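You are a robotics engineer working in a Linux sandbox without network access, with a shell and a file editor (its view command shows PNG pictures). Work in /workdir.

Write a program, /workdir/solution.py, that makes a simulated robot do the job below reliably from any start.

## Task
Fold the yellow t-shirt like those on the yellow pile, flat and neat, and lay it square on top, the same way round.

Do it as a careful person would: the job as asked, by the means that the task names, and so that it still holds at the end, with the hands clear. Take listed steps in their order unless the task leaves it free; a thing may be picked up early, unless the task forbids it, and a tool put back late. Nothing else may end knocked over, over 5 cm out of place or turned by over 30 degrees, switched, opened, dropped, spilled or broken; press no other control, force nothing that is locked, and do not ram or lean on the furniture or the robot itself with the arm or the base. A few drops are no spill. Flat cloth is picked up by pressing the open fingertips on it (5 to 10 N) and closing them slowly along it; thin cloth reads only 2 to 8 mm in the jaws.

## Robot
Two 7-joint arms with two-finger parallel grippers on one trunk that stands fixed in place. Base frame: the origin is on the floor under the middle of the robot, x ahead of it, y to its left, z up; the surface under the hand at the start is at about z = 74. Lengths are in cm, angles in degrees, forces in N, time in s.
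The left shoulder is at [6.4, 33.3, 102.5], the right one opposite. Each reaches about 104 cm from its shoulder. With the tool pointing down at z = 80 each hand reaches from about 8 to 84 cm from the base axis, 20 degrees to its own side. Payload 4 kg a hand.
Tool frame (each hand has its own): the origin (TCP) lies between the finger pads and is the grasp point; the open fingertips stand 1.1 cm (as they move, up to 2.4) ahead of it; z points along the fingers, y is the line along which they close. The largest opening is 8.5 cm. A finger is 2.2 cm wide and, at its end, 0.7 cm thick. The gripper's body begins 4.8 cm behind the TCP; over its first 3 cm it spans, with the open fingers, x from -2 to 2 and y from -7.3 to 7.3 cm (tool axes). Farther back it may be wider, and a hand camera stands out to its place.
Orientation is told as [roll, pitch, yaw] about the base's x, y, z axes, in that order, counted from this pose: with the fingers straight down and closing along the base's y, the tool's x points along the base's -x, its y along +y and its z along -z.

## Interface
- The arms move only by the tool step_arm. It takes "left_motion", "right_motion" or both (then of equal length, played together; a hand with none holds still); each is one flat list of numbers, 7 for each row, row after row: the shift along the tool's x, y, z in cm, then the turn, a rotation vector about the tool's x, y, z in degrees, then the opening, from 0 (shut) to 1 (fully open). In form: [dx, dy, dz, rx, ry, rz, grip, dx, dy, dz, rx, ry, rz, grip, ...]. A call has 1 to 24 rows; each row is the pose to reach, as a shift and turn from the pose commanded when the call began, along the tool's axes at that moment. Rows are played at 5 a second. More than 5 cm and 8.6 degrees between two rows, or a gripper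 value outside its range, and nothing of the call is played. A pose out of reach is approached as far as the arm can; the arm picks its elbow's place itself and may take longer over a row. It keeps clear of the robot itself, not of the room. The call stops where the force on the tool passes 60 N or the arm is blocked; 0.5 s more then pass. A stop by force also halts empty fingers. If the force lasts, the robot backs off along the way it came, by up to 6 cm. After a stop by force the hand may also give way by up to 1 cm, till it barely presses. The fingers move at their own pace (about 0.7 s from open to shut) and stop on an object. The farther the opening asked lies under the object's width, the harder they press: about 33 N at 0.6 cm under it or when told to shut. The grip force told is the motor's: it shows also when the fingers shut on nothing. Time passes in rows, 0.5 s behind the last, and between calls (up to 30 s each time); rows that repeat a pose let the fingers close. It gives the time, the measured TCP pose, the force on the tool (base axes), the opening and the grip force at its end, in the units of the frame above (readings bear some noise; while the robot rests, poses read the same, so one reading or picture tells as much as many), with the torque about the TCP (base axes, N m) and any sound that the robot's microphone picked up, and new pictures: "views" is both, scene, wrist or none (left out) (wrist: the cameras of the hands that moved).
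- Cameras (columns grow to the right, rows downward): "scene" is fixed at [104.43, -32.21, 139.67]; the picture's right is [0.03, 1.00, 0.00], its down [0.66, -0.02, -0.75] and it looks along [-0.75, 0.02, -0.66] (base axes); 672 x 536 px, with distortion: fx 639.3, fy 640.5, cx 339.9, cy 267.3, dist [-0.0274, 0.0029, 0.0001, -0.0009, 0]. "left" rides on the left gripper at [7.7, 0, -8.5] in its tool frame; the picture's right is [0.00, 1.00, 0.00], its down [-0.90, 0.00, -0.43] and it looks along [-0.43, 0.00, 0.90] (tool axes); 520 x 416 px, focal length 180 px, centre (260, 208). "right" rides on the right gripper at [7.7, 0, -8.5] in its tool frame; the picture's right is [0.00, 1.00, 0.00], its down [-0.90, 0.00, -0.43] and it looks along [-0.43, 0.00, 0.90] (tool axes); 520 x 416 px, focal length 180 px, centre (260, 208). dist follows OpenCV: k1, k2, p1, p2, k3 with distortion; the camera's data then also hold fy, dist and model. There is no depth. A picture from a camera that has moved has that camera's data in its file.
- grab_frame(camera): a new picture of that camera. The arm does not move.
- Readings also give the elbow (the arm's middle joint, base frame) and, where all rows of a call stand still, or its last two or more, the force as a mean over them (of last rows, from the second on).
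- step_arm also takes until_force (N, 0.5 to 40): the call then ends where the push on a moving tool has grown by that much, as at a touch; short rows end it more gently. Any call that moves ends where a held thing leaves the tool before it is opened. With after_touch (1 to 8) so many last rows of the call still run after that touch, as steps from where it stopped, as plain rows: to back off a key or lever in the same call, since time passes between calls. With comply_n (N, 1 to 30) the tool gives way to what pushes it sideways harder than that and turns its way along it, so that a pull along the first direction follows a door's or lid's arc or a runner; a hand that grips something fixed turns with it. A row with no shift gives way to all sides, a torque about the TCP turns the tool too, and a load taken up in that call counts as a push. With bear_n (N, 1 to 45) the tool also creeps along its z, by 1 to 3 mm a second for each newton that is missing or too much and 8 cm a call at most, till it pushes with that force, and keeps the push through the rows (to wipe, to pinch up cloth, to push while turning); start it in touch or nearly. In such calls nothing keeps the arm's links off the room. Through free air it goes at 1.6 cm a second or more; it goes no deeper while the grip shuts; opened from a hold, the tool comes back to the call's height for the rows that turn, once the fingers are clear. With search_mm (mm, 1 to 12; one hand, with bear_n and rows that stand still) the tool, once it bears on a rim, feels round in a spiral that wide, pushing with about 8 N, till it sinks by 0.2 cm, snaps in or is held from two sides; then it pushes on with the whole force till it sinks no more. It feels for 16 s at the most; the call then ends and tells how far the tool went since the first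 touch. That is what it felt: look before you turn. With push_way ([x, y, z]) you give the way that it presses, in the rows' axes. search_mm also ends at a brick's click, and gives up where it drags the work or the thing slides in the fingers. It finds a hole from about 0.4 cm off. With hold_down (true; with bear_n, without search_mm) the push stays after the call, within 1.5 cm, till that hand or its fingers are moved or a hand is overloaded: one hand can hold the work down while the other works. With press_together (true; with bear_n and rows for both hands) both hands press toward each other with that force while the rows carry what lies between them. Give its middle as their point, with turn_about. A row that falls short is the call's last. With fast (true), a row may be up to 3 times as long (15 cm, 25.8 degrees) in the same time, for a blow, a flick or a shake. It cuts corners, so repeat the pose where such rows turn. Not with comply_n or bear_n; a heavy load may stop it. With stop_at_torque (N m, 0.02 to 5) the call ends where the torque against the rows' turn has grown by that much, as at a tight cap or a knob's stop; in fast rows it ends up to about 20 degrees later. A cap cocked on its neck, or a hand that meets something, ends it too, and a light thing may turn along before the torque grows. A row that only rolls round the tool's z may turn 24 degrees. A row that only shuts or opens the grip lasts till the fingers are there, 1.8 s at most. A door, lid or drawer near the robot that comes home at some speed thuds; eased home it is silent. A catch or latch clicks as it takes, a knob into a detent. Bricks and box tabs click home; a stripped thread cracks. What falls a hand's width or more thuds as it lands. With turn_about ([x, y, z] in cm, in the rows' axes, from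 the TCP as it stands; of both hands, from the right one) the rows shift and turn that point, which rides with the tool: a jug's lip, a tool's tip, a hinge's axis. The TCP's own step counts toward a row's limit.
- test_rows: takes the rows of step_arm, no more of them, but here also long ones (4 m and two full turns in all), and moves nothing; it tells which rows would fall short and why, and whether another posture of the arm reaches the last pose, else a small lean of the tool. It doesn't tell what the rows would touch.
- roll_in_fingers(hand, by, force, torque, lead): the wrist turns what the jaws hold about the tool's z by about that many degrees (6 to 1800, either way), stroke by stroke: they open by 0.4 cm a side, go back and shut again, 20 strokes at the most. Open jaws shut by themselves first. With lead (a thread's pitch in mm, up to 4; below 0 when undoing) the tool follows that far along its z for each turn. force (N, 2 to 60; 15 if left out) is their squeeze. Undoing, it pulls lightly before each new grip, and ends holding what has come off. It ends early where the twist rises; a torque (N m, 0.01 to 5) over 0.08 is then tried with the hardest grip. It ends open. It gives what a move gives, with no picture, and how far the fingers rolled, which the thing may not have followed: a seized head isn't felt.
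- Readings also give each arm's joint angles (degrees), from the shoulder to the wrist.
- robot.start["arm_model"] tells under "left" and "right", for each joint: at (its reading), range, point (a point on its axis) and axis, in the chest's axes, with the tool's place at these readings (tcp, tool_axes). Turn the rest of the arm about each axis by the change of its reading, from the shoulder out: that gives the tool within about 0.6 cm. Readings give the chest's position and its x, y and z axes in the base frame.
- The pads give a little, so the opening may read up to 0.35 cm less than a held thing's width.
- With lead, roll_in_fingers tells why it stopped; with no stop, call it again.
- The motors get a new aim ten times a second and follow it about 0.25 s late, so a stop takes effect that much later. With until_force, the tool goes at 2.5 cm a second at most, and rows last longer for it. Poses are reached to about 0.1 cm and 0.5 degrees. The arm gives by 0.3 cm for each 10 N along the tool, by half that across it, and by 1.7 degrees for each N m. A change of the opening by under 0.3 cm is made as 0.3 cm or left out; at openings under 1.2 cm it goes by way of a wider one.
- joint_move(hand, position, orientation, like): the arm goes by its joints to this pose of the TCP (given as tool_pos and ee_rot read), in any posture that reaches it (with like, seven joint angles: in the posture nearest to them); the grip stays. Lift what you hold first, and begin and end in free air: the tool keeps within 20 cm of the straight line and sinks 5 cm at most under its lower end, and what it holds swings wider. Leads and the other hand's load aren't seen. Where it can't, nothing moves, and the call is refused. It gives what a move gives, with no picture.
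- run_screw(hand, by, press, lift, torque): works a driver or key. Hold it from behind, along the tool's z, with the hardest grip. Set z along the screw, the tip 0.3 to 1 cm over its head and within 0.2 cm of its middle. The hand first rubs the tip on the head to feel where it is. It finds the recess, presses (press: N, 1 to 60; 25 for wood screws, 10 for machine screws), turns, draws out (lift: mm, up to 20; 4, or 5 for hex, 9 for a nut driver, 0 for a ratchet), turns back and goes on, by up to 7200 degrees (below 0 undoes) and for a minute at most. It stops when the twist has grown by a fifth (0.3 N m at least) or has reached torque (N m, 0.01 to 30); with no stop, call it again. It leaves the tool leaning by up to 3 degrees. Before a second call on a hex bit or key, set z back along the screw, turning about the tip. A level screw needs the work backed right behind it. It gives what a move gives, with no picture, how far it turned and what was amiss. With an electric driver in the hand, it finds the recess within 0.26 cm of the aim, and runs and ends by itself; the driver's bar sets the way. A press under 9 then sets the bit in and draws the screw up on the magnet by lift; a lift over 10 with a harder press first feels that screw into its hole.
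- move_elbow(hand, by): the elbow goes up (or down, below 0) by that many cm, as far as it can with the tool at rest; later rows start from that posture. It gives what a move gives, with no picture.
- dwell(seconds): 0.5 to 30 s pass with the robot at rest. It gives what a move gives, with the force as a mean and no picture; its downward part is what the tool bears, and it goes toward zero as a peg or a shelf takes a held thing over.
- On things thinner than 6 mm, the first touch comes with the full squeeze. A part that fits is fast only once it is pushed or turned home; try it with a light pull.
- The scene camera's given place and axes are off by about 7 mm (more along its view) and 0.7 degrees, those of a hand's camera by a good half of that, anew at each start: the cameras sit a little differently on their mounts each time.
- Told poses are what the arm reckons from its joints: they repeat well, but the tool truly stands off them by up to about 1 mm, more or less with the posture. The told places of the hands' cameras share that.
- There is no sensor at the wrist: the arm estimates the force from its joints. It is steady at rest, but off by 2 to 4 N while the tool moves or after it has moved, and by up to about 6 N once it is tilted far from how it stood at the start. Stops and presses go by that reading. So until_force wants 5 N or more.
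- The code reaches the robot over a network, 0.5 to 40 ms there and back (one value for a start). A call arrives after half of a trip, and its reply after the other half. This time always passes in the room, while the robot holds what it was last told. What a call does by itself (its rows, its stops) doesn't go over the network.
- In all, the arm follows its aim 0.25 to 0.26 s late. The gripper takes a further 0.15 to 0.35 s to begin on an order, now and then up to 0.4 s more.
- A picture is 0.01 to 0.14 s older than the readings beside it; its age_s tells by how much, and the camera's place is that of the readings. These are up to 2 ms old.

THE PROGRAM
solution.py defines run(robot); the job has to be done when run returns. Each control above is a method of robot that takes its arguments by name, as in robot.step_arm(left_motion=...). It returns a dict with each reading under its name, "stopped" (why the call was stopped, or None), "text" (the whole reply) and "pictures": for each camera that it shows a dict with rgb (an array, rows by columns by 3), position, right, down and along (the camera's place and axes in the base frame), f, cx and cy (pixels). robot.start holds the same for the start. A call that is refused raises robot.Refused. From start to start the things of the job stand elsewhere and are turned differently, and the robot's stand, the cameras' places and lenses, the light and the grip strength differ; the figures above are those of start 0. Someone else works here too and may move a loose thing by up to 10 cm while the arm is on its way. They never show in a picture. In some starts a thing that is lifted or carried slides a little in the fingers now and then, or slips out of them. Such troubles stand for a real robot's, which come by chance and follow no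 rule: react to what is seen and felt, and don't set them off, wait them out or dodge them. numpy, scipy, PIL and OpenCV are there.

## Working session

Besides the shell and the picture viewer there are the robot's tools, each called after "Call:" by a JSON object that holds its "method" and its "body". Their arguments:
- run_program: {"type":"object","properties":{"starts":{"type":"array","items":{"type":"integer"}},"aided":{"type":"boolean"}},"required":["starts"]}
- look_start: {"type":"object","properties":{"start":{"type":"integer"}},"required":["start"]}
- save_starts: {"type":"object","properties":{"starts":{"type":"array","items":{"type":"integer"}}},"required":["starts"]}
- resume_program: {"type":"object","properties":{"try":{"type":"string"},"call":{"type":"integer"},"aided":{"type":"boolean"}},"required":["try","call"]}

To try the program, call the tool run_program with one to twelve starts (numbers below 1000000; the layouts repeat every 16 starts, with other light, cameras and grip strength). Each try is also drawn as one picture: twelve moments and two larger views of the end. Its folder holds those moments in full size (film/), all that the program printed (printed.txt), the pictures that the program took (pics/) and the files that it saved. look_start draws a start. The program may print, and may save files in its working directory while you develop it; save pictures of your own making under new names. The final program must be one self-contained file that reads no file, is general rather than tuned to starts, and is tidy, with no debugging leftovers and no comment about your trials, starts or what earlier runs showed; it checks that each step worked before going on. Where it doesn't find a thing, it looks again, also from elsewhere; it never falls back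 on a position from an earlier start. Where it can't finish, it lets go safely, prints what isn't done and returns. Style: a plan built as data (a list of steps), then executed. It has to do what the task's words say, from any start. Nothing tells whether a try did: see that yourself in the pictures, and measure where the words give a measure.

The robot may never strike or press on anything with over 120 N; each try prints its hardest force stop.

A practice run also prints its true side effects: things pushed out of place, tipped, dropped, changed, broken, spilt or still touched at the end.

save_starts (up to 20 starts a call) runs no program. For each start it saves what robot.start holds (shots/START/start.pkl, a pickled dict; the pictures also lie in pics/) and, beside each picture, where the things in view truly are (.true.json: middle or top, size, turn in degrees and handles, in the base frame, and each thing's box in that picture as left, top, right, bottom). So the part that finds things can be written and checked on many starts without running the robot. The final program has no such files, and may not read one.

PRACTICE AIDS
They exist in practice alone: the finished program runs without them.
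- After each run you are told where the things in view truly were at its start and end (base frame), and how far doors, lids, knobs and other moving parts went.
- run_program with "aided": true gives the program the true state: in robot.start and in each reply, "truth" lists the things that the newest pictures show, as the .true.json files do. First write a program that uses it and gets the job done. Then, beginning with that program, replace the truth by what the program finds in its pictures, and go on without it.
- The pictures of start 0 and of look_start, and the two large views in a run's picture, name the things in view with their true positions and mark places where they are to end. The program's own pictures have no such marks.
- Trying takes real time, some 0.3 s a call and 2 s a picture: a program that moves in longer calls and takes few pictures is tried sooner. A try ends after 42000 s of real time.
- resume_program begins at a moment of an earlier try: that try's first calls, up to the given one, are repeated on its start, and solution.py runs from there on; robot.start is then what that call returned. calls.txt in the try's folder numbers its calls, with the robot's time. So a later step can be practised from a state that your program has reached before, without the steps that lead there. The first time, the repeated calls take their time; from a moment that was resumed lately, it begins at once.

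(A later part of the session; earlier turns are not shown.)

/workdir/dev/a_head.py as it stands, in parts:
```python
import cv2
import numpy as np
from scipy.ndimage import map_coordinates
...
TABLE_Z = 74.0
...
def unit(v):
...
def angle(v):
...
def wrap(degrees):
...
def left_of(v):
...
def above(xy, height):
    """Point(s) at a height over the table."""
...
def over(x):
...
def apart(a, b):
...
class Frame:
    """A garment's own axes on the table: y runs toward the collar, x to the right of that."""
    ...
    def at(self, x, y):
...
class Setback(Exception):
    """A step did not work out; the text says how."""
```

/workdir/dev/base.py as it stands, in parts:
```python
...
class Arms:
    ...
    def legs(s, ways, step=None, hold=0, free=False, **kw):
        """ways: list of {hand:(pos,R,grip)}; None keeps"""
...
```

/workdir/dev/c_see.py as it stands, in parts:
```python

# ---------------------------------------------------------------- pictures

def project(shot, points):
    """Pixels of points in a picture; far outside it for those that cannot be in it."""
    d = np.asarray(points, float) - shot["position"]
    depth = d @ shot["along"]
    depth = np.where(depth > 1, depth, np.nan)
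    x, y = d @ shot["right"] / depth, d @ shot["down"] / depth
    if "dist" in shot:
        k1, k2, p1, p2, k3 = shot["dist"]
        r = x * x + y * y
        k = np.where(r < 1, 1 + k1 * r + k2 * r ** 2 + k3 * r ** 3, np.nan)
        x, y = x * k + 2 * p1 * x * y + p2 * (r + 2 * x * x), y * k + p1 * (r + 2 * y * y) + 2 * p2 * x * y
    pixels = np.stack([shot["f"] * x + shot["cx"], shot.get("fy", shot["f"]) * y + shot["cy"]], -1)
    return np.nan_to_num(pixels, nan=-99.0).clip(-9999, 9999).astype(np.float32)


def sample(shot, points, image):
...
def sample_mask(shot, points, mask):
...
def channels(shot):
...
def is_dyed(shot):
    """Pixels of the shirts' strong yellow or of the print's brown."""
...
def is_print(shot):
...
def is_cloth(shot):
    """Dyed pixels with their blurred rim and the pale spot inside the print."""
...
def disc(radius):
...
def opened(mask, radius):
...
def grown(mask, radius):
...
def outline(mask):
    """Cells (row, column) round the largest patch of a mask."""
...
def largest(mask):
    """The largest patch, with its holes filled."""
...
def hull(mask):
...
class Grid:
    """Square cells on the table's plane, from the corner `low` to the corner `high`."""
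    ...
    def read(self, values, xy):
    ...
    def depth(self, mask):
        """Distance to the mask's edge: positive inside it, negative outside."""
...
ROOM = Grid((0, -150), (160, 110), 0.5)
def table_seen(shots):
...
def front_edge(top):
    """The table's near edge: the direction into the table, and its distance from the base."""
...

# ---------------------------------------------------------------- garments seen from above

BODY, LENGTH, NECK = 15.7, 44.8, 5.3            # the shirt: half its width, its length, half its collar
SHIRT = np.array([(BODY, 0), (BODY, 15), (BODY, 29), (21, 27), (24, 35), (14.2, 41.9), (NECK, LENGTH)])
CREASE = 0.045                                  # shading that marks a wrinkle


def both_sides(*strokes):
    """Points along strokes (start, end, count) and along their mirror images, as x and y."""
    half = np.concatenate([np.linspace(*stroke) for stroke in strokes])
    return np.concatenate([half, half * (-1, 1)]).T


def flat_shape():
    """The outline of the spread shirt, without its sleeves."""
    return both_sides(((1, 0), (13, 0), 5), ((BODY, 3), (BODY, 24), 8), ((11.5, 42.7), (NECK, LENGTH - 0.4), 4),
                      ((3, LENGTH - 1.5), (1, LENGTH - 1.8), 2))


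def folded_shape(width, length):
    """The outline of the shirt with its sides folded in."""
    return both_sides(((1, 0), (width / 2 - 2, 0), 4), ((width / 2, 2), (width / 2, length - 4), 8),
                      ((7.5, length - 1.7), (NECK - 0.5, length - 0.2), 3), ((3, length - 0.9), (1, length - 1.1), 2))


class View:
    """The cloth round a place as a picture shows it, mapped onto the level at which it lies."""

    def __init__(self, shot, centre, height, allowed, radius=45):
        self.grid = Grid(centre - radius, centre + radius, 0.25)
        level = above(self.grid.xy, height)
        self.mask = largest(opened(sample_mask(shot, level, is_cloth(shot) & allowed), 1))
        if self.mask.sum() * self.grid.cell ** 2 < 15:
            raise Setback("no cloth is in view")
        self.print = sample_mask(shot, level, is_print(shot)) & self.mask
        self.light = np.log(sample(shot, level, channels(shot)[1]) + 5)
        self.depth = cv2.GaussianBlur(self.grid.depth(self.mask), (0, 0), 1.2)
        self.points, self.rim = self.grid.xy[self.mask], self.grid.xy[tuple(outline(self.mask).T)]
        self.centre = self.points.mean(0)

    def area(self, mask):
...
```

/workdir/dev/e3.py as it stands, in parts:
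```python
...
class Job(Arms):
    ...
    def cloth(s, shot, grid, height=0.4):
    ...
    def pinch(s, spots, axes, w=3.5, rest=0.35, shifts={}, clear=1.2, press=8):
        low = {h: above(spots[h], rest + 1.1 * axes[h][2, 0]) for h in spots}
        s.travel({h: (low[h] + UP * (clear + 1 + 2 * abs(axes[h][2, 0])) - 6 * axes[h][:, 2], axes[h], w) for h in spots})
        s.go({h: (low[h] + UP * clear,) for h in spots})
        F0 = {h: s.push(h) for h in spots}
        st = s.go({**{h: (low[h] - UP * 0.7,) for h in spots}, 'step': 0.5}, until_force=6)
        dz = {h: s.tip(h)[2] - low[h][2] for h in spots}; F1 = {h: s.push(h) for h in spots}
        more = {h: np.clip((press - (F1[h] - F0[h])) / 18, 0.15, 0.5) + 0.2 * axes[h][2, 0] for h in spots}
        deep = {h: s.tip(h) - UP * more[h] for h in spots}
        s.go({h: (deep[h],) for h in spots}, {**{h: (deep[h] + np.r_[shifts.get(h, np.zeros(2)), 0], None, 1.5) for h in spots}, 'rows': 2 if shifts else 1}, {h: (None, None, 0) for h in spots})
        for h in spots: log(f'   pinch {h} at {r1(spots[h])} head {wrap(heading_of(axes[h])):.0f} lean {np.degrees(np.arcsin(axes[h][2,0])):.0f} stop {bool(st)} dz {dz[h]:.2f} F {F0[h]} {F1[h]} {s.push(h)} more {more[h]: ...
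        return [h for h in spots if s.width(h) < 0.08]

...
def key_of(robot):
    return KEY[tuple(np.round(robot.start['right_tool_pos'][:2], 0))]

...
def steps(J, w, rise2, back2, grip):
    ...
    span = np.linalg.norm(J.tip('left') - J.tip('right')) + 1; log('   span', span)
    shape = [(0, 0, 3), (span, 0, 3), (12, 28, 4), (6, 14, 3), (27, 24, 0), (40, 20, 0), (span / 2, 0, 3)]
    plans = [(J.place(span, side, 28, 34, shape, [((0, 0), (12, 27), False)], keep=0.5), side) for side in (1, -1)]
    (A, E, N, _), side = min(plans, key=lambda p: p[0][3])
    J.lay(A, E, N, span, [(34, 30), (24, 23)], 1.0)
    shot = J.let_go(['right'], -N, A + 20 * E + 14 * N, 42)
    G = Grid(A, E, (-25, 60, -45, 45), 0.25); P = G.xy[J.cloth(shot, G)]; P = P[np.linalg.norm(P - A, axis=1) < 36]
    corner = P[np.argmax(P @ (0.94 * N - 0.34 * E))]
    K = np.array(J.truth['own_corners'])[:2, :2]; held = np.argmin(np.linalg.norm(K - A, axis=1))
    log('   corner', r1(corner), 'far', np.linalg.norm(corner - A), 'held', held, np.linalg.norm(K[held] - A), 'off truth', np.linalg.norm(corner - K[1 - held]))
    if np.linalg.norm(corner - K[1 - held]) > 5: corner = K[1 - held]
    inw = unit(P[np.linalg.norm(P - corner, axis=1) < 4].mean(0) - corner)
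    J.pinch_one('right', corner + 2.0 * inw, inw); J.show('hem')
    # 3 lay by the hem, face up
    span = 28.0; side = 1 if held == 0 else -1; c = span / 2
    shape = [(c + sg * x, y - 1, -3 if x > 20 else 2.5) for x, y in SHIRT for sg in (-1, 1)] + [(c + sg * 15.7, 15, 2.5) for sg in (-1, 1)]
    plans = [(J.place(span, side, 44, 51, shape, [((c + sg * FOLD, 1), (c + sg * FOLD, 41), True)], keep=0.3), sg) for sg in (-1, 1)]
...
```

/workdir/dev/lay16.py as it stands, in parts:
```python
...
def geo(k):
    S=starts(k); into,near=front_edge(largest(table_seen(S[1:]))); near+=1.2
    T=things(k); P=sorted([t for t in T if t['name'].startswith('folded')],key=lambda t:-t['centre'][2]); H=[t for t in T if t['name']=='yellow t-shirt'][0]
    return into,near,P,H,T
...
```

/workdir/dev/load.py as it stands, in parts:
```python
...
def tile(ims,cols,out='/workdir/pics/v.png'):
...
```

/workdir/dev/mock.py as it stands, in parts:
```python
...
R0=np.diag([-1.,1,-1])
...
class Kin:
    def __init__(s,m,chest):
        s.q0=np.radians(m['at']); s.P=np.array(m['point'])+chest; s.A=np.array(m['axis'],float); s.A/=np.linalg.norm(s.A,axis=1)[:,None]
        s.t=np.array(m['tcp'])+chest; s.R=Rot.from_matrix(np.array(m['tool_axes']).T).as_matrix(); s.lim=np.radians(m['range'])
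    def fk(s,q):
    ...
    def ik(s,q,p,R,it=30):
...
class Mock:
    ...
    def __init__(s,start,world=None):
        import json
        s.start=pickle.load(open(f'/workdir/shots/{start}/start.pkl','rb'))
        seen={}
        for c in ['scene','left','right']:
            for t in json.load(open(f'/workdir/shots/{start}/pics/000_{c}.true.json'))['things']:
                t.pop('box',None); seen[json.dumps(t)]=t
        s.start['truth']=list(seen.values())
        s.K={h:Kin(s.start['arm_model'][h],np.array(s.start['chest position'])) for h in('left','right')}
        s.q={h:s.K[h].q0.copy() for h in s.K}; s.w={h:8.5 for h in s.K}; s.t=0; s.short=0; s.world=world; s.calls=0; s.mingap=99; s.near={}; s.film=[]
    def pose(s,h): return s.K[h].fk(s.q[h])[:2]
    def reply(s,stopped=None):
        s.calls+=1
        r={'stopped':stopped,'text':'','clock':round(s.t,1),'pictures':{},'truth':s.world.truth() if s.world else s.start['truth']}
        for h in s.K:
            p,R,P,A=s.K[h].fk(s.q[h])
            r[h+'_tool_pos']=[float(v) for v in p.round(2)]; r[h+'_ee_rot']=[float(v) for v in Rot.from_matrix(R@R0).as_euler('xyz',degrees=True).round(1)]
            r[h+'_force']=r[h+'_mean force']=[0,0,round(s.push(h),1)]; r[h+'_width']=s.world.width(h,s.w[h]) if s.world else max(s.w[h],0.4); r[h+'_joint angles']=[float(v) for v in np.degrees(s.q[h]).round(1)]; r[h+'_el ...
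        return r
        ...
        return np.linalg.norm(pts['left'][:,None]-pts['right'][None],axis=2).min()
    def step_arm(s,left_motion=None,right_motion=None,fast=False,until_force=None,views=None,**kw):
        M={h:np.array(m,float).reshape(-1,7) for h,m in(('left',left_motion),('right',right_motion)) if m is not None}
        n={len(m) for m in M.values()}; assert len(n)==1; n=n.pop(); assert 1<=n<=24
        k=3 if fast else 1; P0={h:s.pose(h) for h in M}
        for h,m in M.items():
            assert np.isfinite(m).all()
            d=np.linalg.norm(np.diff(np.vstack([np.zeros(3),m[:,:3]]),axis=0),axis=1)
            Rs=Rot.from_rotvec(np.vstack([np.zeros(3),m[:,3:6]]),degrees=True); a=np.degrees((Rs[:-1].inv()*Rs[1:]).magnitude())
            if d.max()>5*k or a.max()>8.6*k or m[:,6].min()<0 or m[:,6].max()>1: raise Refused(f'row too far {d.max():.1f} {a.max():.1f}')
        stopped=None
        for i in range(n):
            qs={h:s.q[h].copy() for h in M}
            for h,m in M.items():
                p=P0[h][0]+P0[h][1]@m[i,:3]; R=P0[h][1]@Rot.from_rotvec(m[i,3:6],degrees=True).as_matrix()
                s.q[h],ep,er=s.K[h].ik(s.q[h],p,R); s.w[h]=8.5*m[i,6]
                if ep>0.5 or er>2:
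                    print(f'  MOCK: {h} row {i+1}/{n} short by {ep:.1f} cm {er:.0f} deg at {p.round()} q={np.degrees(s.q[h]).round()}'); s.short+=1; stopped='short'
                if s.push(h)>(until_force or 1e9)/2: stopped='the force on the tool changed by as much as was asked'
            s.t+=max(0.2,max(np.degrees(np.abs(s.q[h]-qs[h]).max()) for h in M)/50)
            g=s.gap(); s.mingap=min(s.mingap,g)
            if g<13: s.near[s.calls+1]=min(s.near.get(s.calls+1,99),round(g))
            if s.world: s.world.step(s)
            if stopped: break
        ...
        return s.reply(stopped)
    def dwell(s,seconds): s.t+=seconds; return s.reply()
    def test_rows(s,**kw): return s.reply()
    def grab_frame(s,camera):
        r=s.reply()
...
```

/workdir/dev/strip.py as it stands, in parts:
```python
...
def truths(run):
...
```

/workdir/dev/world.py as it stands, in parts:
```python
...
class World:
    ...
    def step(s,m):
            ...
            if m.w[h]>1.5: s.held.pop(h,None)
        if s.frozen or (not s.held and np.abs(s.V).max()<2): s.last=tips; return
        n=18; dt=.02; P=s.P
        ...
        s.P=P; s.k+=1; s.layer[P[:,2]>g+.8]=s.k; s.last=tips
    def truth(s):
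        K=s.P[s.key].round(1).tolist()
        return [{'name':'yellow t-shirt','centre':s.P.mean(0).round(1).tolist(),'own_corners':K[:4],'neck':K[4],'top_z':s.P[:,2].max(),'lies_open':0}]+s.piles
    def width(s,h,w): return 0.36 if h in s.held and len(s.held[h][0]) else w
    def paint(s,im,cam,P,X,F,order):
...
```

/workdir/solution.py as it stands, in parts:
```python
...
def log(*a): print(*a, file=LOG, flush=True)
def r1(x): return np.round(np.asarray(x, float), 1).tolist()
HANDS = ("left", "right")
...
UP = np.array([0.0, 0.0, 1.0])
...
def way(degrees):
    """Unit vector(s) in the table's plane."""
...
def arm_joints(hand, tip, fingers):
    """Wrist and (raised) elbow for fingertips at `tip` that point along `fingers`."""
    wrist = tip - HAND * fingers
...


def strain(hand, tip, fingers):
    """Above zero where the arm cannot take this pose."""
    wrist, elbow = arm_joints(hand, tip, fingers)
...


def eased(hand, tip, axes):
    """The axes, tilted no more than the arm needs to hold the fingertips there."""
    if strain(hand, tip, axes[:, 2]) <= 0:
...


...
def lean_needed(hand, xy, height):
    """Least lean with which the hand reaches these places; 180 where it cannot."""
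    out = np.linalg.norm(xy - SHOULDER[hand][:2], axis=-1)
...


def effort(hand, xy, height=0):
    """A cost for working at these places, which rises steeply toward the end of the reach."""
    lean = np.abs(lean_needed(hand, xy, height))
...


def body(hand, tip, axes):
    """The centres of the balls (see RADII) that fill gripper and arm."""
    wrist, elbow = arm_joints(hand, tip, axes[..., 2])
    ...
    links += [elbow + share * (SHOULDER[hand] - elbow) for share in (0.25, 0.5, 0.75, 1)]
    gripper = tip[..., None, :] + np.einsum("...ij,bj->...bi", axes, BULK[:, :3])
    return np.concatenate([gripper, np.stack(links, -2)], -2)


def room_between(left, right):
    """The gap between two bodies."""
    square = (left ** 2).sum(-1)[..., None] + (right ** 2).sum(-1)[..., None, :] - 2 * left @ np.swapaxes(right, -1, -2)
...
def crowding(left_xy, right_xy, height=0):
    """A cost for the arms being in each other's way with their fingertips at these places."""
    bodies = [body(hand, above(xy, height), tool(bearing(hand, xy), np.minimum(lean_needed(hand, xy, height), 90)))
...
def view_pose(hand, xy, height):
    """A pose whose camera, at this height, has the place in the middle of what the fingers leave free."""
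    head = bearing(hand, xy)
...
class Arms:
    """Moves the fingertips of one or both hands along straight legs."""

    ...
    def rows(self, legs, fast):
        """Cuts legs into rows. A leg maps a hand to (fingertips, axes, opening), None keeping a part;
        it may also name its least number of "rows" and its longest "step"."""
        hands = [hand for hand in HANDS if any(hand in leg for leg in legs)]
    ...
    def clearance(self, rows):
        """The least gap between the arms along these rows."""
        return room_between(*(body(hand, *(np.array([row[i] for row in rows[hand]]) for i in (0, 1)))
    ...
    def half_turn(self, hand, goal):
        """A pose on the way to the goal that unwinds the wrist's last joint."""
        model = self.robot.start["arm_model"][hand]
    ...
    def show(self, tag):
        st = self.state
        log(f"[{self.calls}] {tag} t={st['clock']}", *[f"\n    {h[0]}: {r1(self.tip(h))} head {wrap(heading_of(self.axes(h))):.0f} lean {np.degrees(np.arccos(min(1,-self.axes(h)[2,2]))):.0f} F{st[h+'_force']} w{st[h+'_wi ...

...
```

View /workdir/pics/v.png

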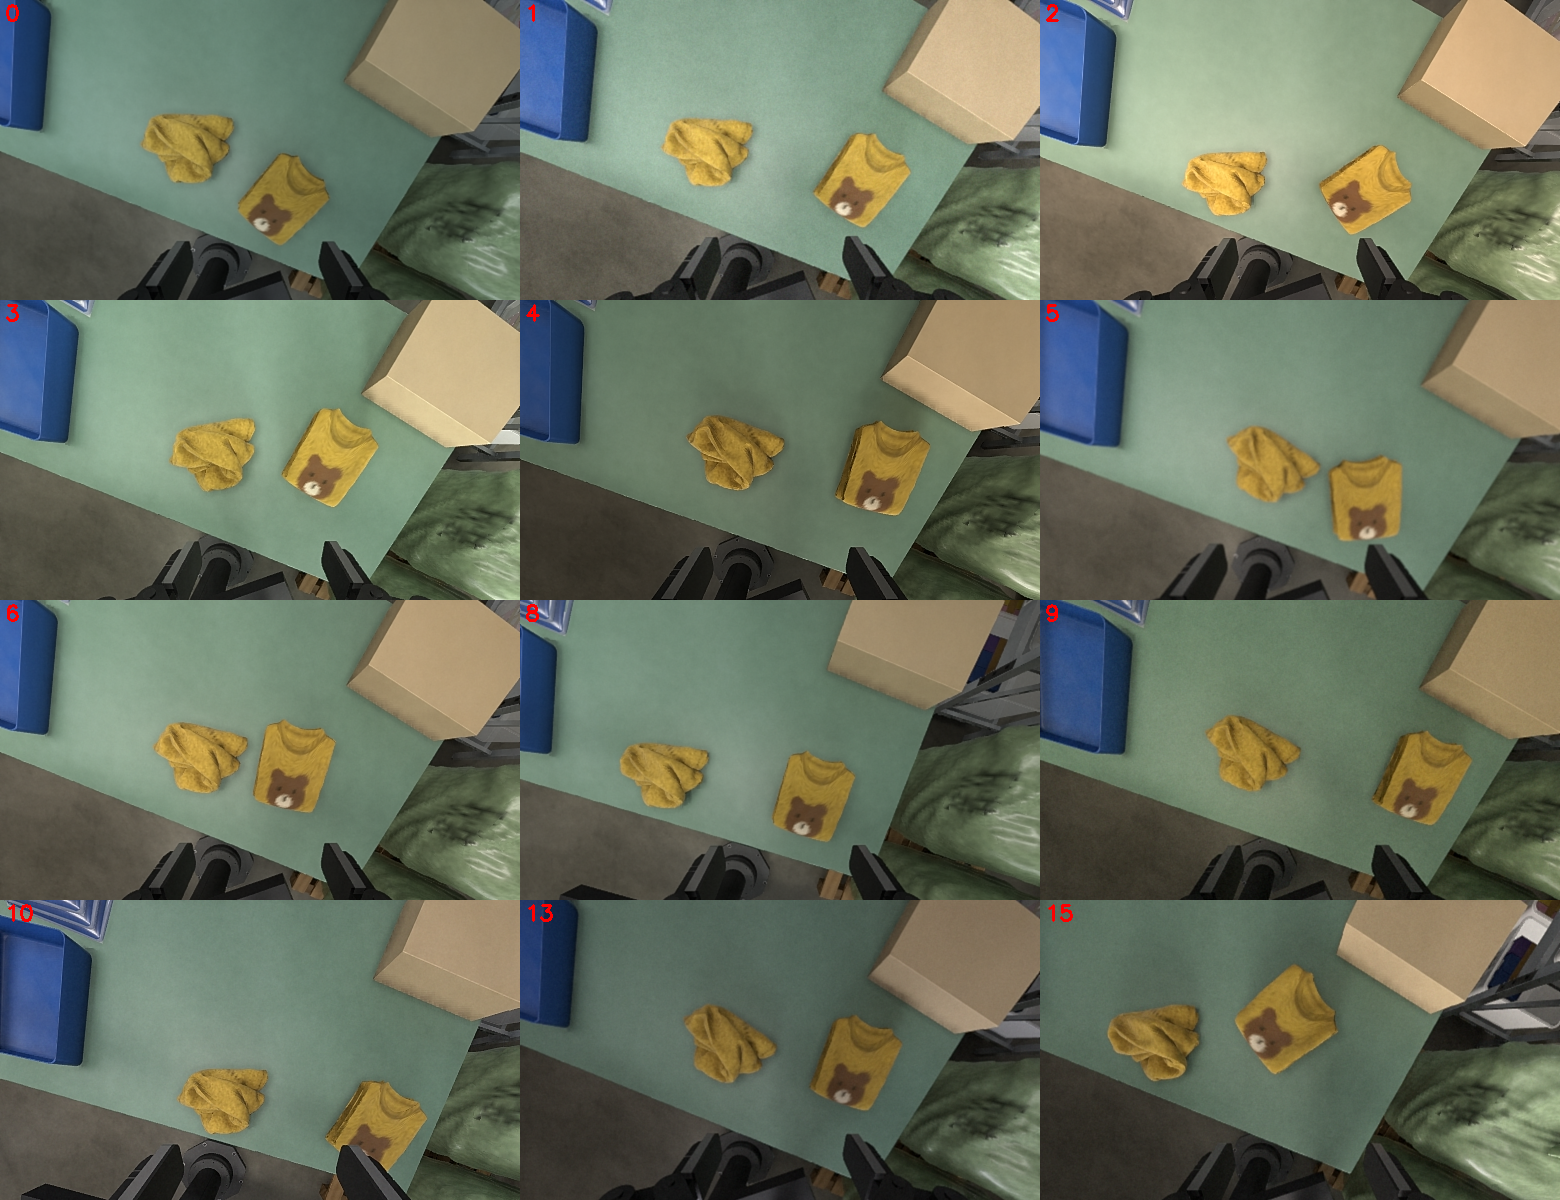

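```bash
cd /workdir && cat > dev/b_arm.py <<'E'


# ---------------------------------------------------------------- the arms

SHOULDER = {"left": np.array([6.2, 33.1, 102.5]), "right": np.array([6.2, -33.1, 102.5])}
UPPER_ARM, FOREARM, HAND = 42.1, 31.4, 33.3     # the hand: from the wrist to the fingertips
TIP = 2.3                                       # nearly shut fingertips stand this far ahead of the TCP
FULL_OPEN = 8.5
CAMERA = np.array([7.7, 0.0, -8.5 - TIP])       # from the fingertips, in the tool's axes
BULK = np.array([[0, 0, -2, 1.8], [0, 3.5, -7, 2.5], [0, -3.5, -7, 2.5], [0, 0, -13, 5], [0, 0, -22, 5],
                 [0, 0, -33, 6], [7.5, 2, -12, 2.5], [7.5, -2, -12, 2.5], [-3.5, 0, -12, 3]])  # balls
RADII = np.r_[BULK[:, 3], [5.5] * 7]


def tool(heading, lean=0.0, roll=0.0):
    """Tool axes: the camera faces along the heading, the fingers lean that way and roll to the left."""
    heading, lean, roll = (a[..., None] for a in np.broadcast_arrays(*map(np.radians, (heading, lean, roll))))
    ahead = np.concatenate([np.cos(heading), np.sin(heading), 0 * heading], -1)
    up = np.cos(roll) * UP + np.sin(roll) * np.cross(ahead, UP)
    sine, cosine = np.sin(lean), np.cos(lean)
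    return np.stack([cosine * ahead + sine * up, np.cross(ahead, up), sine * ahead - cosine * up], -1)


def heading_of(axes):
    return angle(axes[:2, 1]) + 90


def between(first, second, share):
    return Slerp([0, 1], Rotation.from_matrix([first, second]))(share).as_matrix()


def sag(axes):
    """How far the lowest corner of nearly shut fingers lies under the middle of their tips."""
    return 1.1 * abs(axes[2, 0]) + 2.0 * abs(axes[2, 1])


def bearing(hand, point):
    return angle(np.asarray(point)[..., :2] - SHOULDER[hand][:2])


def arm_joints(hand, tip, fingers):
    """Wrist and (raised) elbow for fingertips at `tip` that point along `fingers`."""
    wrist = tip - HAND * fingers
    line = wrist - SHOULDER[hand]
    far = np.linalg.norm(line, axis=-1, keepdims=True)
    out = line / far
    run = np.clip((far ** 2 + UPPER_ARM ** 2 - FOREARM ** 2) / (2 * far), -UPPER_ARM, UPPER_ARM)
    rise = np.sqrt(UPPER_ARM ** 2 - run ** 2)
    return wrist, SHOULDER[hand] + run * out + rise * unit(UP - out * out[..., 2:])


def wrist_bend(hand, tip, fingers):
    wrist, elbow = arm_joints(hand, tip, fingers)
    return np.degrees(np.arccos(np.clip((unit(wrist - elbow) * fingers).sum(-1), -1, 1)))


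def strain(hand, tip, fingers):
    """Above zero where the arm cannot take this pose."""
    far = apart(tip - HAND * fingers, SHOULDER[hand])
    return np.max([far - 71.8, 26.5 - far, (wrist_bend(hand, tip, fingers) - 111) / 3], 0)


def eased(hand, tip, axes):
    """The axes, tilted no more than the arm needs to hold the fingertips there."""
    if strain(hand, tip, axes[:, 2]) <= 0:
        return axes
    tilts = np.arange(-90, 100, 0.5)
    turns = Rotation.from_rotvec(np.outer(tilts, np.r_[way(bearing(hand, tip) - 90), 0]), degrees=True)
    best = np.argmin(1000 * over(strain(hand, tip, turns.apply(axes[:, 2]))) + np.abs(tilts))
    return turns[best].as_matrix() @ axes


def lean_table():
    leans = np.array(sorted(range(-20, 92, 2), key=abs))
    out, height = np.meshgrid(np.arange(0.5, 120), np.arange(0, 72, 2), indexing="ij")
    tip = above(np.stack([out, 0 * out], -1) + SHOULDER["left"][:2], height)[:, :, None]
    fine = strain("left", tip, tool(0, leans)[..., 2]) <= -0.5
    return np.where(fine.any(-1), leans[fine.argmax(-1)], 180)


LEANS = lean_table()


def lean_needed(hand, xy, height):
    """Least lean with which the hand reaches these places; 180 where it cannot."""
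    return LEANS[np.minimum(apart(xy, SHOULDER[hand][:2]), 119).astype(int), int(min(height, 70) / 2)]


def effort(hand, xy, height=0):
    """A cost for working at these places, which rises steeply toward the end of the reach."""
    lean = np.abs(lean_needed(hand, xy, height))
    if height > 8:
        return over(lean - 60) / 10 + 100 * (lean > 84)
    return (lean / 40) ** 2 + over(lean - 42) / 2 + 100 * (lean > 54)


def body(hand, tip, axes):
    """The centres of the balls (see RADII) that fill gripper and arm."""
    wrist, elbow = arm_joints(hand, tip, axes[..., 2])
    links = [wrist + share * (elbow - wrist) for share in (1 / 3, 2 / 3, 1)]
    links += [elbow + share * (SHOULDER[hand] - elbow) for share in (0.25, 0.5, 0.75, 1)]
    gripper = tip[..., None, :] + np.einsum("...ij,bj->...bi", axes, BULK[:, :3])
    return np.concatenate([gripper, np.stack(links, -2)], -2)


def room_between(left, right):
    """The gap between two bodies."""
    square = (left ** 2).sum(-1)[..., None] + (right ** 2).sum(-1)[..., None, :] - 2 * left @ np.swapaxes(right, -1, -2)
    return (np.sqrt(over(square)) - RADII - RADII[:, None]).min((-1, -2))


def crowding(left_xy, right_xy, height=0):
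    """A cost for the arms being in each other's way with their fingertips at these places."""
    bodies = [body(hand, above(xy, height), tool(bearing(hand, xy), np.minimum(lean_needed(hand, xy, height), 90)))
              for hand, xy in zip(HANDS, (left_xy, right_xy))]
    return (over(10 - room_between(*bodies)) / 5) ** 2


# How a hand may stand on a point: the cost of a degree off the heading, the most lean, the most roll.
PINCHING, LAYING, ALOFT = (1 / 25, 55, 0), (1 / 20, 55, 30), (1 / 60, 86, 75)


def postures(hand, tip, headings, manner):
    """The best few ways (costs, axes) to stand on a point, near one of these headings."""
    twisting, most_lean, most_roll = manner
    own = bearing(hand, tip)
    heads = wrap(np.r_[np.arange(-120, 121, 10), np.array(headings) - own])
    head, lean, roll = (a.ravel() for a in np.meshgrid(
        own + heads[np.abs(heads) < 130], np.arange(-24, most_lean, 2), np.arange(-most_roll, most_roll + 1, 15)))
    axes = tool(head, lean, roll)
    fingers = axes[..., 2]
    tilt = np.degrees(np.arccos(-fingers[:, 2]))
    stretch = np.maximum(strain(hand, tip, fingers), strain(hand, tip + 3 * UP, fingers))
    cost = (twisting * np.min([np.abs(wrap(head - h)) for h in headings], 0) + np.abs(head - own) / 300
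            + tilt / 40 + over(tilt - most_lean + 15) / 6 + np.abs(roll) / (most_roll + 10)
            + 20 * over(stretch + 0.4) + over(28 - wrist_bend(hand, tip, fingers)) / 8)
    order = np.argsort(cost)
    kinds = np.unique((head // 20 * 10000 + lean // 10 * 100 + roll // 15)[order], return_index=True)[1]
    best = order[np.sort(kinds)[:80 if most_roll else 30]]
    return cost[best], axes[best]


def view_pose(hand, xy, height):
    """A pose whose camera, at this height, has the place in the middle of what the fingers leave free."""
    head = bearing(hand, xy)
    for lean in range(10, 70, 2):
        axes = tool(head, lean)
        tip = above(xy - way(head) * height * np.tan(np.radians(lean - 6)), height) - axes @ CAMERA
        if strain(hand, tip, axes[:, 2]) <= -2:
            break
    return tip, axes, FULL_OPEN


class Arms:
    """Moves the fingertips of one or both hands along straight legs."""

    def __init__(self, robot):
        self.robot = robot
        self.state = dict(robot.start)
        self.opening = {hand: min(self.width(hand), FULL_OPEN) for hand in HANDS}
        self.opening = {hand: w if w > 2 else 0.0 for hand, w in self.opening.items()}  #dev
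        self.calls, self.truths = 0, {}  #dev
        self.note(robot.start)  #dev

    def note(self, reply):  #dev
        for t in reply.get('truth', []):  #dev
            if t['name'] == 'yellow t-shirt': self.truths['shirt'] = t  #dev
            if t['name'].startswith('folded'): self.truths[round((t['centre'][2] - 75) / 2.1)] = t  #dev
  #dev
    def call(self, control, **arguments):
        try:
            reply = getattr(self.robot, control)(**arguments)
        except self.robot.Refused as refusal:
            raise Setback(f"the robot refused a move ({refusal})") from None
        self.state.update(reply)
        self.calls += 1; self.note(reply)  #dev
        return reply

    def axes(self, hand):
        turn = Rotation.from_euler("xyz", self.state[hand + "_ee_rot"], degrees=True)
        return turn.as_matrix() @ np.diag([-1.0, 1, -1])

    def tip(self, hand):
        return np.array(self.state[hand + "_tool_pos"], float) + TIP * self.axes(hand)[:, 2]

    def body(self, hand):
        return body(hand, self.tip(hand), self.axes(hand))

    def width(self, hand):
        return self.state[hand + "_width"]

    def push(self, hand):
        return self.state[hand + "_force"][2]

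    def picture(self, camera):
        return self.call("grab_frame", camera=camera)["pictures"][camera]

    def stances(self, tips, headings, manner):
        """Tool axes for each of these hands on its point, with room between the arms."""
        options = {hand: postures(hand, tip, headings[hand], manner) for hand, tip in tips.items()}
        bodies = [body(hand, tips[hand], options[hand][1]) if hand in tips else self.body(hand)[None] for hand in HANDS]
        costs = [options[hand][0] if hand in tips else np.zeros(1) for hand in HANDS]
        gap = room_between(bodies[0][:, None], bodies[1][None])
        cost = costs[0][:, None] + costs[1] + over(9 - gap) / 2 + 2 * over(4 - gap)
        best = dict(zip(HANDS, np.unravel_index(np.argmin(cost), cost.shape)))
        return {hand: options[hand][1][best[hand]] for hand in tips}

    def rows(self, legs, fast=False):
        """Cuts legs into rows. A leg maps a hand to (fingertips, axes, opening), None keeping a part;
        it may also name its least number of "rows" and its longest "step"."""
        hands = [hand for hand in HANDS if any(hand in leg for leg in legs)]
        now = {hand: (self.tip(hand), self.axes(hand), self.opening[hand]) for hand in hands}
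        rows = {hand: [] for hand in hands}
        shares = np.linspace(0, 1, 21)
        for leg in legs:
            need, moves = np.full(20, leg.get("rows", 1) / 20.01), {}
            for hand in hands:
                start = now[hand]
                goal = [old if new is None else new for new, old in zip((*leg.get(hand, ()), None, None, None), start)]
                turns = Rotation.from_matrix([start[1]] + [
                    eased(hand, start[0] + s * (goal[0] - start[0]), axes)
                    for s, axes in zip(shares[1:], between(start[1], goal[1], shares[1:]))])
                step = apart(goal[0], start[0]) / 20 / leg.get("step", 13.5 if fast else 4.5)
                swing = np.degrees((turns[1:] * turns[:-1].inv()).magnitude()) / (24 if fast else 8)
                need = np.maximum(need, np.maximum(step, swing))
                moves[hand] = start, goal, Slerp(shares, turns)
                now[hand] = goal[0], turns[-1].as_matrix(), goal[2]
            total = np.r_[0, np.cumsum(need)]
            for s in np.interp(np.linspace(0, total[-1], int(np.ceil(total[-1])) + 1)[1:], total, shares):
                for hand, (start, goal, turns) in moves.items():
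                    rows[hand].append((start[0] + s * (goal[0] - start[0]), turns(s).as_matrix(),
                                       start[2] + s * (goal[2] - start[2])))
        return rows

    def clearance(self, rows):
        """The least gap between the arms along these rows."""
        return room_between(*(body(hand, *(np.array([row[i] for row in rows[hand]]) for i in (0, 1)))
                              if hand in rows else self.body(hand) for hand in HANDS)).min()

    def play(self, rows, **options):
        """Plays rows; tells whether a touch that was asked for ended them."""
        if self.clearance(rows) < 3.5: log('   TIGHT', self.calls + 1, round(self.clearance(rows), 1))  #dev
        for first in range(0, len(next(iter(rows.values()))), 24):
            goals = {}
            for hand, path in rows.items():
                here, axes, flat = np.array(self.state[hand + "_tool_pos"]), self.axes(hand), []
                for goals[hand], turned, self.opening[hand] in path[first:first + 24]:
                    flat += [*(axes.T @ (goals[hand] - TIP * turned[:, 2] - here)),
                             *Rotation.from_matrix(axes.T @ turned).as_rotvec(degrees=True),
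                             np.clip(self.opening[hand] / FULL_OPEN, 0, 1)]
                options[hand + "_motion"] = [float(x) for x in flat]
            stopped = self.call("step_arm", **options)["stopped"]
            if stopped and "until_force" in options:
                return True
            if stopped:
                raise Setback(stopped)
            if "bear_n" not in options and any(apart(goal, self.tip(hand)) > 2.5 for hand, goal in goals.items()):
                log('   SHORT', self.state['text'][:300])  #dev
                raise Setback("an arm fell short")
        return False

    def go(self, *legs, **options):
        return self.play(self.rows(legs, options.get("fast")), **options)

    def travel(self, goals, *first):
        """Takes empty hands quickly through free air, one after the other where they would meet."""
        orders = [[goals]] + [[{hand: goals[hand]} for hand in order] for order in (HANDS, HANDS[::-1]) if len(goals) > 1]
        options = []
        for order in orders:
            options.append(self.rows([*first, *order], True))
            if self.clearance(options[-1]) > 5:
                break
        self.play(max(options, key=lambda rows: min(self.clearance(rows), 5)), fast=True)

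    def unwinding(self, hand, goal):
        """A pose on the way to the goal that unwinds the wrist's last joint."""
        model = self.robot.start["arm_model"][hand]
        sense = np.sign(np.dot(model["axis"][6], model["tool_axes"][2]))
        roll = -0.6 * sense * self.state[hand + "_joint angles"][6]
        return (self.tip(hand) + goal[0]) / 2, self.axes(hand) @ Rotation.from_euler("z", roll, degrees=True).as_matrix()

    def right_wrists(self):
        """Turns back a wrist that has flipped over; the hands must be in free air."""
        for hand in HANDS:
            joints = self.state[hand + "_joint angles"]
            if abs(joints[4]) > 125 or joints[5] < -10:
                log('   FLIPPED', hand, joints)  #dev
                self.call("joint_move", hand=hand, position=self.state[hand + "_tool_pos"],
                          orientation=self.state[hand + "_ee_rot"], like=[*joints[:4], 0, 70, 0])

    def show(self, tag):  #dev
        st = self.state  #dev
        log(f"[{self.calls}] {tag} t={st['clock']}", *[f"\n    {h[0]}: {r1(self.tip(h))} head {wrap(heading_of(self.axes(h))):.0f} lean {np.degrees(np.arcsin(self.axes(h)[2,0])):.0f} roll {np.degrees(np.arcsin(self.axes(h)[2,1])):.0f} F{st[h+'_force']} w{st[h+'_width']} q{[round(q) for q in st[h+'_joint angles']]}" for h in HANDS])  #dev
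  #dev
    def tell(self, frame=None):  #dev
        t = self.truths.get('shirt')  #dev
        if not t: return  #dev
        own = lambda P: [r1([*frame.own(np.array(p[:2])), p[2] - 74]) for p in P] if frame else P  #dev
        log('   truth', 'own', own(t['own_corners']), 'neck', own([t['neck']]), 'corners', own(t['corners']), {k: t[k] for k in t if k not in ('own_corners', 'neck', 'corners', 'name', 'box')})  #dev
E
python3 - <<'E'
import re
p='/workdir/dev/c_see.py'; s=open(p).read()
s=s.replace('''    d = np.asarray(points, float) - shot["position"]''','''    d = np.asarray(points, float) - np.array(shot["position"])''')
a=s.index('# ---------------------------------------------------------------- garments seen from above')
s=s[:a].rstrip()+'''


# ---------------------------------------------------------------- garments seen from above

BODY, LENGTH, NECK = 15.7, 44.2, 5.3            # the shirt: half its width, its length, half its collar
CREASE = 0.045                                  # shading that marks a wrinkle


def both_sides(*strokes):
    """Points along strokes (start, end, count) and along their mirror images, as x and y."""
    half = np.concatenate([np.linspace(*stroke) for stroke in strokes])
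    return np.concatenate([half, half * (-1, 1)]).T


def flat_shape():
    """The outline of the spread shirt, without its sleeves."""
    return both_sides(((1, 0), (13, 0), 5), ((BODY, 3), (BODY, 24), 8),
                      ((11.5, LENGTH - 2.1), (NECK, LENGTH - 0.4), 4), ((3, LENGTH - 1.5), (1, LENGTH - 1.8), 2))


def folded_shape(width, length):
    """The outline of the shirt with its sides folded in, from the collar down to this length."""
    return both_sides(((1, 0), (width / 2 - 2, 0), 4), ((width / 2, 2), (width / 2, length - 4), 8),
                      ((7.5, length - 1.7), (NECK - 0.5, length - 0.2), 3), ((3, length - 0.9), (1, length - 1.1), 2))


class View:
    """The cloth round a place as a picture shows it, mapped onto the level at which it lies."""

    def __init__(self, shot, centre, height, radius, allowed):
        self.grid = Grid(centre - radius, centre + radius, 0.25)
        level = above(self.grid.xy, height)
        allowed, brown = allowed(level), sample_mask(shot, level, is_print(shot))
        yellow = largest(opened(sample_mask(shot, level, is_dyed(shot)) & ~brown & allowed, 1))
        if self.area(yellow) < 15:
            raise Setback("no cloth is in view")
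        self.mask = largest(opened(sample_mask(shot, level, is_cloth(shot)) & allowed & grown(hull(yellow), 3), 1))
        self.print = largest(opened(brown & self.mask, 2))
        self.light = np.log(sample(shot, level, channels(shot)[1]) + 5)
        self.depth = cv2.GaussianBlur(self.grid.depth(self.mask), (0, 0), 1.2)
        self.points, self.rim = self.grid.xy[self.mask], self.grid.xy[tuple(outline(self.mask).T)]
        self.centre = self.points.mean(0)
        self.face_up = self.area(self.print) > 25
        self.image = sample(shot, level, shot['rgb'])  #dev

    def area(self, mask):
        return mask.sum() * self.grid.cell ** 2

    def fit(self, shape, frame, size=()):
        """The frame and size with which a shape lies on the cloth's edge, and how far the cloth passes its points."""
        def misfit(values):
            return self.grid.read(self.depth, Frame(values[:2], way(values[2])).at(*shape(*values[3:])))

        found = least_squares(misfit, [*frame.origin, angle(frame.up), *size], loss="soft_l1", f_scale=0.5, max_nfev=40)
        return Frame(found.x[:2], way(found.x[2])), found.x[3:], found.fun

    def fit_folded(self):
        """Frame, size and a measure of misfit of a folded shirt that shows its print."""
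        if not self.face_up:
            raise Setback("no folded shirt shows its print")
        emblem, fits = self.grid.xy[self.print].mean(0), []
        for up in way(np.arange(0, 360, 45)):
            frame, size, misfit = self.fit(folded_shape, Frame(emblem - 5 * up, up), (0.6 * 2 * BODY, LENGTH / 2))
            fits.append((frame, size, np.abs(misfit).mean() + apart(frame.at(0, 5), emblem) / 5))
        return min(fits, key=lambda fit: fit[2])

    def wrinkles(self, frame, width, low, high):
        """The share of a patch of plain cloth that is shaded by wrinkles."""
        x, y = frame.own(self.grid.xy)
        plain = ((self.depth > 1.2) & ~grown(self.print, 5)).astype(np.float32)
        fine, broad = (cv2.GaussianBlur(self.light * plain, (0, 0), s) / (cv2.GaussianBlur(plain, (0, 0), s) + 1e-6)
                       for s in (2, 8))
        patch = (plain > 0) & (np.abs(x) < width / 2) & (y > low) & (y < high)
        return (np.abs(fine - broad) > CREASE)[patch].mean() if patch.any() else 1.0

    def grip(self, scores):
        """The point of the rim that scores best, and the direction from there into the cloth."""
        point = self.rim[np.argmax(scores)]
        return point, unit(self.points[apart(self.points, point) < 4].mean(0) - point)

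    def sharpness(self):
        """For each point of the rim, how little cloth lies round it."""
        share = cv2.filter2D(self.mask.astype(np.float32), -1, disc(12) / disc(12).sum())
        return 1 - self.grid.read(share, self.rim)

    def extent(self, xy, direction):
        """How far the cloth reaches from a point along a direction."""
        across, along = Frame(xy, direction).own(self.rim)
        near = np.abs(across) < max(0.5, np.abs(across).min() + 0.2)
        return along[near].max()

    def draw(self, name, frame, shape=None, marks=()):  #dev
        im = self.image[..., ::-1].copy(); px = lambda p: tuple(int(v) for v in ((p - self.grid.low) * 4)[::-1])  #dev
        for p in self.rim[::3]: im[px(p)[::-1]] = (255, 0, 0)  #dev
        if shape is not None:  #dev
            for p in frame.at(*shape): cv2.circle(im, px(p), 1, (0, 0, 255), -1)  #dev
        for p in marks: cv2.circle(im, px(p), 3, (255, 0, 255), 1)  #dev
        X, Y = np.meshgrid(np.arange(-32, 32, 0.2), np.arange(54, -10, -0.2))  #dev
        c = ((frame.at(X, Y) - self.grid.low) * 4).astype(np.float32)  #dev
        cv2.imwrite(name + '.png', cv2.remap(im, c[..., 1], c[..., 0], cv2.INTER_LINEAR))  #dev
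'''
open(p,'w').write(s)
E
```

```text
(no output)
```

```bash
cd /workdir && cat > dev/d_job.py <<'E'


# ---------------------------------------------------------------- the table and what stands on it

CORNERS = np.array([(-1, -1), (1, -1), (1, 1), (-1, 1)])
HELD = 0.08                                     # the least opening that means cloth in the jaws
GRIP = 6.6                                      # the folded shirt is held this far to each side of its middle


class Bench(Arms):
    """Looks at the table, and keeps track of its free room and of the pile."""

    def __init__(self, robot):
        super().__init__(robot)
        self.shots = [robot.start["pictures"][hand] for hand in HANDS]
        self.into = self.edge = self.inside = self.room = None
        self.pile = self.home = self.half = self.top = None
        self.misses = 0

    def aside(self):
        """A shift of the viewpoint that changes with every fruitless look."""
        return way(137 * self.misses) * min(6 * self.misses, 14)

    def rest_pose(self, hand):
        heading = angle(self.into) + (20 if hand == "left" else -15)
        return above(SHOULDER[hand][:2] + 46 * way(heading), 32), tool(heading, 12), FULL_OPEN

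    def withdraw(self, goals):
        """Takes empty hands up and away to these poses."""
        rise = {hand: (self.tip(hand) + 7 * UP,) for hand in goals if self.tip(hand)[2] < TABLE_Z + 15}
        self.travel(goals, *[rise] * bool(rise))
        self.right_wrists(goals)

    def look(self, place, height):
        """The right hand's picture from over a place; an empty left hand keeps out of it."""
        goals = {"right": view_pose("right", place, height)}
        if self.opening["left"] > 0 and apart(self.tip("left"), self.rest_pose("left")[0]) > 3:
            goals["left"] = self.rest_pose("left")
        self.withdraw(goals)
        return self.picture("right")

    def map_table(self):
        green = table_seen(self.shots)
        cloth = np.any([sample_mask(shot, above(ROOM.xy, 0), is_cloth(shot)) for shot in self.shots], 0)
        self.inside = np.minimum(ROOM.depth(hull(largest(green))), ROOM.xy @ self.into - self.edge)
        self.room = ROOM.depth(~opened((self.inside > 1.5) & ~green & ~grown(cloth, 4), 3))
        cv2.imwrite('map.png', np.dstack([np.clip(self.room * 20, 0, 255), np.clip(self.inside * 20, 0, 255), cloth * 255]).astype(np.uint8))  #dev

    def survey(self):
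        seen = table_seen(self.shots[:2])
        if seen.sum() * ROOM.cell ** 2 < 300:
            self.go({hand: view_pose(hand, SHOULDER[hand][:2] + (50, 0) + self.aside(), 55) for hand in HANDS})
            self.shots[:2] = [self.picture(hand) for hand in HANDS]
            raise Setback("the table is not in view")
        self.into, near = front_edge(largest(seen))
        self.edge = near + 1.2                  # the table's green front face makes its edge look nearer
        goals = {}
        for hand, x, y, height in (("left", -18, 25, 46), ("right", -20, 29, 54)):
            foot = SHOULDER[hand][:2] + self.into * (self.edge - SHOULDER[hand][:2] @ self.into)
            goals[hand] = view_pose(hand, Frame(foot, self.into).at(x, y) + self.aside(), height)
        self.go({hand: self.unwinding(hand, goals[hand]) for hand in HANDS}, goals, fast=True)
        self.shots += [self.picture(hand) for hand in HANDS]
        self.map_table()

    def pile_gap(self, xy, pile=None):
        """Distance from the pile, whose shirts do not lie quite flush."""
        x, y = (pile or self.pile).own(xy)
        return np.maximum(np.abs(x) - self.half[0] - 0.5, np.abs(y - 0.6) - self.half[1] - 0.6)

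    def free(self, xy):
        return np.minimum(ROOM.read(self.room, xy), self.pile_gap(xy))

    def shirt_view(self, shot, place, radius=42, height=0.4):
        """The cloth on the table, without the pile."""
        eye = np.array(shot["position"])

        def allowed(level):
            sights = [eye + (level - eye) * (TABLE_Z + z - eye[2]) / (level[..., 2:] - eye[2])
                      for z in np.linspace(0, self.top, 4)]
            return (ROOM.read(self.inside, level[..., :2]) > -2) & (self.pile_gap(np.array(sights)[..., :2]) > 0.5).all(0)

        return View(shot, place, height, radius, allowed)

    def pile_view(self, shot, place, height):
        return View(shot, place, height, 22, lambda level: apart(level[..., :2], place) < 21)

    def find_pile(self):
        """Knows the pile by its print and outline, and feels how high it is."""
        fits, level = [], 5
        for shot in self.shots[-2:]:
            brown = sample_mask(shot, above(ROOM.xy, level), is_print(shot)) & (self.inside > 0)
            count, patches = cv2.connectedComponents(opened(brown, 2).astype(np.uint8))
            for patch in range(1, count):
                with suppress(Setback):
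                    fits.append(self.pile_view(shot, ROOM.xy[patches == patch].mean(0), level).fit_folded())
        frame, size, misfit = min(fits, key=lambda fit: fit[2], default=(None, None, np.inf))
        log('   pile candidates', [(r1(f[0].origin), r1(f[1]), round(f[2], 2)) for f in fits])  #dev
        if misfit > 2.5:
            self.misses += 1
            raise Setback("no pile is in view")
        middle = frame.at(0, size[1] / 2)
        self.travel({"right": (above(middle, 17), tool(bearing("right", middle)), 3), "left": self.rest_pose("left")})
        self.go({"right": (above(middle, 11),)})
        touched = self.go({"right": (above(middle, 1),), "step": 0.5}, until_force=6)
        self.top = self.tip("right")[2] - TABLE_Z
        self.go({"right": (self.tip("right") + 5 * UP,)})
        if not touched or self.top > 10:
            raise Setback("the pile's top was not felt")
        self.measure_pile(middle)
        self.home = self.pile

    def measure_pile(self, expected):
        for attempt in range(3):
            place = expected + 5 * attempt * way(120 * attempt)
            shot = self.look(place, self.top + 34 + 5 * attempt)
            with suppress(Setback):
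                view = self.pile_view(shot, place, self.top - 1)
                frame, size, misfit = view.fit_folded()
                view.draw(f'v{self.calls:03d}_pile', frame, folded_shape(*size))  #dev
                if misfit < 1.5:
                    if self.half is None:
                        self.half = size / 2 + (0.45, 0.6)      # rounded edges make a pile look smaller
                    self.pile = Frame(frame.at(0, size[1] / 2 + 0.45), frame.up)
                    log(f'[{self.calls}] t={self.state["clock"]} pile', r1(self.pile.origin), round(angle(frame.up), 1), 'expected', r1(expected), 'size', r1(size), 'misfit', round(misfit, 2), 'top', round(self.top, 2), 'truth', [(t['centre'], wrap(t['yaw'] + 90)) for k, t in self.truths.items() if k != 'shirt'])  #dev
                    self.shots.append(shot)
                    return
        raise Setback("the pile is not where it was expected")

    def pushing_side(self, centre, stroke):
        """The normal of the face that a stroke pushes on, and the point beside it where the fingers go down."""
        axis = int(abs(stroke @ self.pile.up) > abs(stroke @ self.pile.right))
        ahead = (self.pile.right, self.pile.up)[axis]
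        ahead = ahead * np.sign(stroke @ ahead)
        return ahead, centre - ahead * (self.half[axis] + 3.3)

    def first_stroke(self, goal, tolerance, room):
        """A push along one of the pile's axes, aslant only as far as friction allows, in the roomier order."""
        x, y = self.pile.own(goal)

        def cost(centre, end):
            if apart(centre, end) < tolerance:
                return 0
            start = self.pushing_side(centre, end - centre)[1]
            corners = Frame(end, self.pile.up).at(*(CORNERS * self.half).T)
            return (5 + over(11 - ROOM.read(room, start)) ** 2 / 8 + over(27 - apart(start, SHOULDER["right"][:2])) ** 2
                    + (over(2 - ROOM.read(room, corners)) ** 2 + over(-4 - ROOM.read(self.inside, corners)) ** 2).sum())

        stops = [self.pile.at(np.clip(x, -abs(y) / 5, abs(y) / 5), y), self.pile.at(x, np.clip(y, -abs(x) / 5, abs(x) / 5))]
        stops = [stop for stop in stops if apart(stop, self.pile.origin) > 0.7 * tolerance]
        return min(stops, key=lambda stop: cost(self.pile.origin, stop) + cost(stop, goal)) - self.pile.origin

    def push_pile(self, stroke):
        ahead, start = self.pushing_side(self.pile.origin, stroke)
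        end = start + 2.2 * ahead + stroke
        backward = abs(wrap(angle(ahead) - bearing("right", start))) > 125
        axes = tool(angle(-ahead)) if backward else tool(angle(ahead), 10)
        log('   push', r1(self.pile.own(self.pile.origin + stroke)), 'from', r1(start), 'backward', backward)  #dev
        self.travel({"right": (above(start, self.top + 11), axes, 4.5)})
        self.go({"right": (above(start, self.top + 1.5), axes)})
        blocked = self.go({"right": (above(start, 1.3), axes), "step": 0.5}, until_force=8)
        if blocked and self.tip("right")[2] > TABLE_Z + 2:
            raise Setback("there is no room for the fingers beside the pile")
        height = self.tip("right")[2] - TABLE_Z + 0.3 * blocked
        blocked = self.go({"right": (above(end, height), axes), "step": 0.5}, until_force=20)
        self.show(f'pushed, blocked {blocked}')  #dev
        back = self.tip("right")[:2] - 2 * ahead
        self.go({"right": (above(back, 2),)}, {"right": (above(back, self.top + 6),)})
        self.measure_pile(self.pile.origin + stroke + back + 2 * ahead - end)
        if blocked:
            raise Setback("the pile does not slide")

    def move_pile(self, goal, tolerance, room):
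        for _ in range(6):
            if apart(self.pile.origin, goal) < tolerance:
                return
            self.push_pile(self.first_stroke(goal, tolerance, room))
        raise Setback("the pile does not go where it is pushed")

    def fetch_pile(self):
        """Slides the pile to where both hands reach over it, leaving the most room on its left."""
        heap = self.shirt_view(self.shots[3], self.pile.origin + 25 * left_of(self.into), 60, 1.5)
        self.place = heap.centre
        centres = ROOM.xy[::2, ::2][self.inside[::2, ::2] > 9]
        centres = centres[apart(centres, self.pile.origin) < 45]
        pile, (x, y) = Frame(centres, self.pile.up), self.pile.own(centres)
        corners = np.array([pile.at(*corner) for corner in CORNERS * self.half])
        leftmost = ((corners - SHOULDER["left"][:2]) @ -left_of(self.into)).min(0)
        cost = (over(apart(pile.at(-GRIP, self.half[1] + 2), SHOULDER["left"][:2]) - 99.5) ** 2 / 2
                + over(27.5 - apart(pile.at(0, -self.half[1] - 3.3), SHOULDER["right"][:2])) ** 2
                + 2 * over(11.5 - ROOM.read(self.inside, centres)) ** 2
                + (over(3 - ROOM.read(self.room, corners)) ** 2).sum(0)
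                + over(2 - self.pile_gap(heap.rim[::6, None], pile).min(0)) ** 2 / 2
                + over(38 - leftmost) ** 2 / 30
                + np.hypot(x, y) / 30 + 1.0 * (np.minimum(np.abs(x), np.abs(y)) > np.hypot(x, y) / 5))
        best = np.argmin(cost)
        log(f'   parking {r1(centres[best])} own {r1([x[best], y[best]])} cost {cost[best]:.1f} leftmost {leftmost[best]:.0f} v {ROOM.read(self.inside, centres[best]):.1f} reach {apart(pile.at(-GRIP, self.half[1] + 2)[best], SHOULDER["left"][:2]):.1f}')  #dev
        self.move_pile(centres[best], 1.6, np.minimum(self.room, 4 - heap.grid.read(heap.depth, ROOM.xy)))
        self.map_table()

    def return_pile(self):
        self.measure_pile(self.pile.origin)
        self.move_pile(self.home.origin, 2, self.room)
        if abs(wrap(angle(self.pile.up) - angle(self.home.up))) > 25:
            print("The pile stands turned against how it stood.")


# ---------------------------------------------------------------- handling cloth

class Hands(Bench):
    """Pinches, lays, folds and lets go of cloth."""

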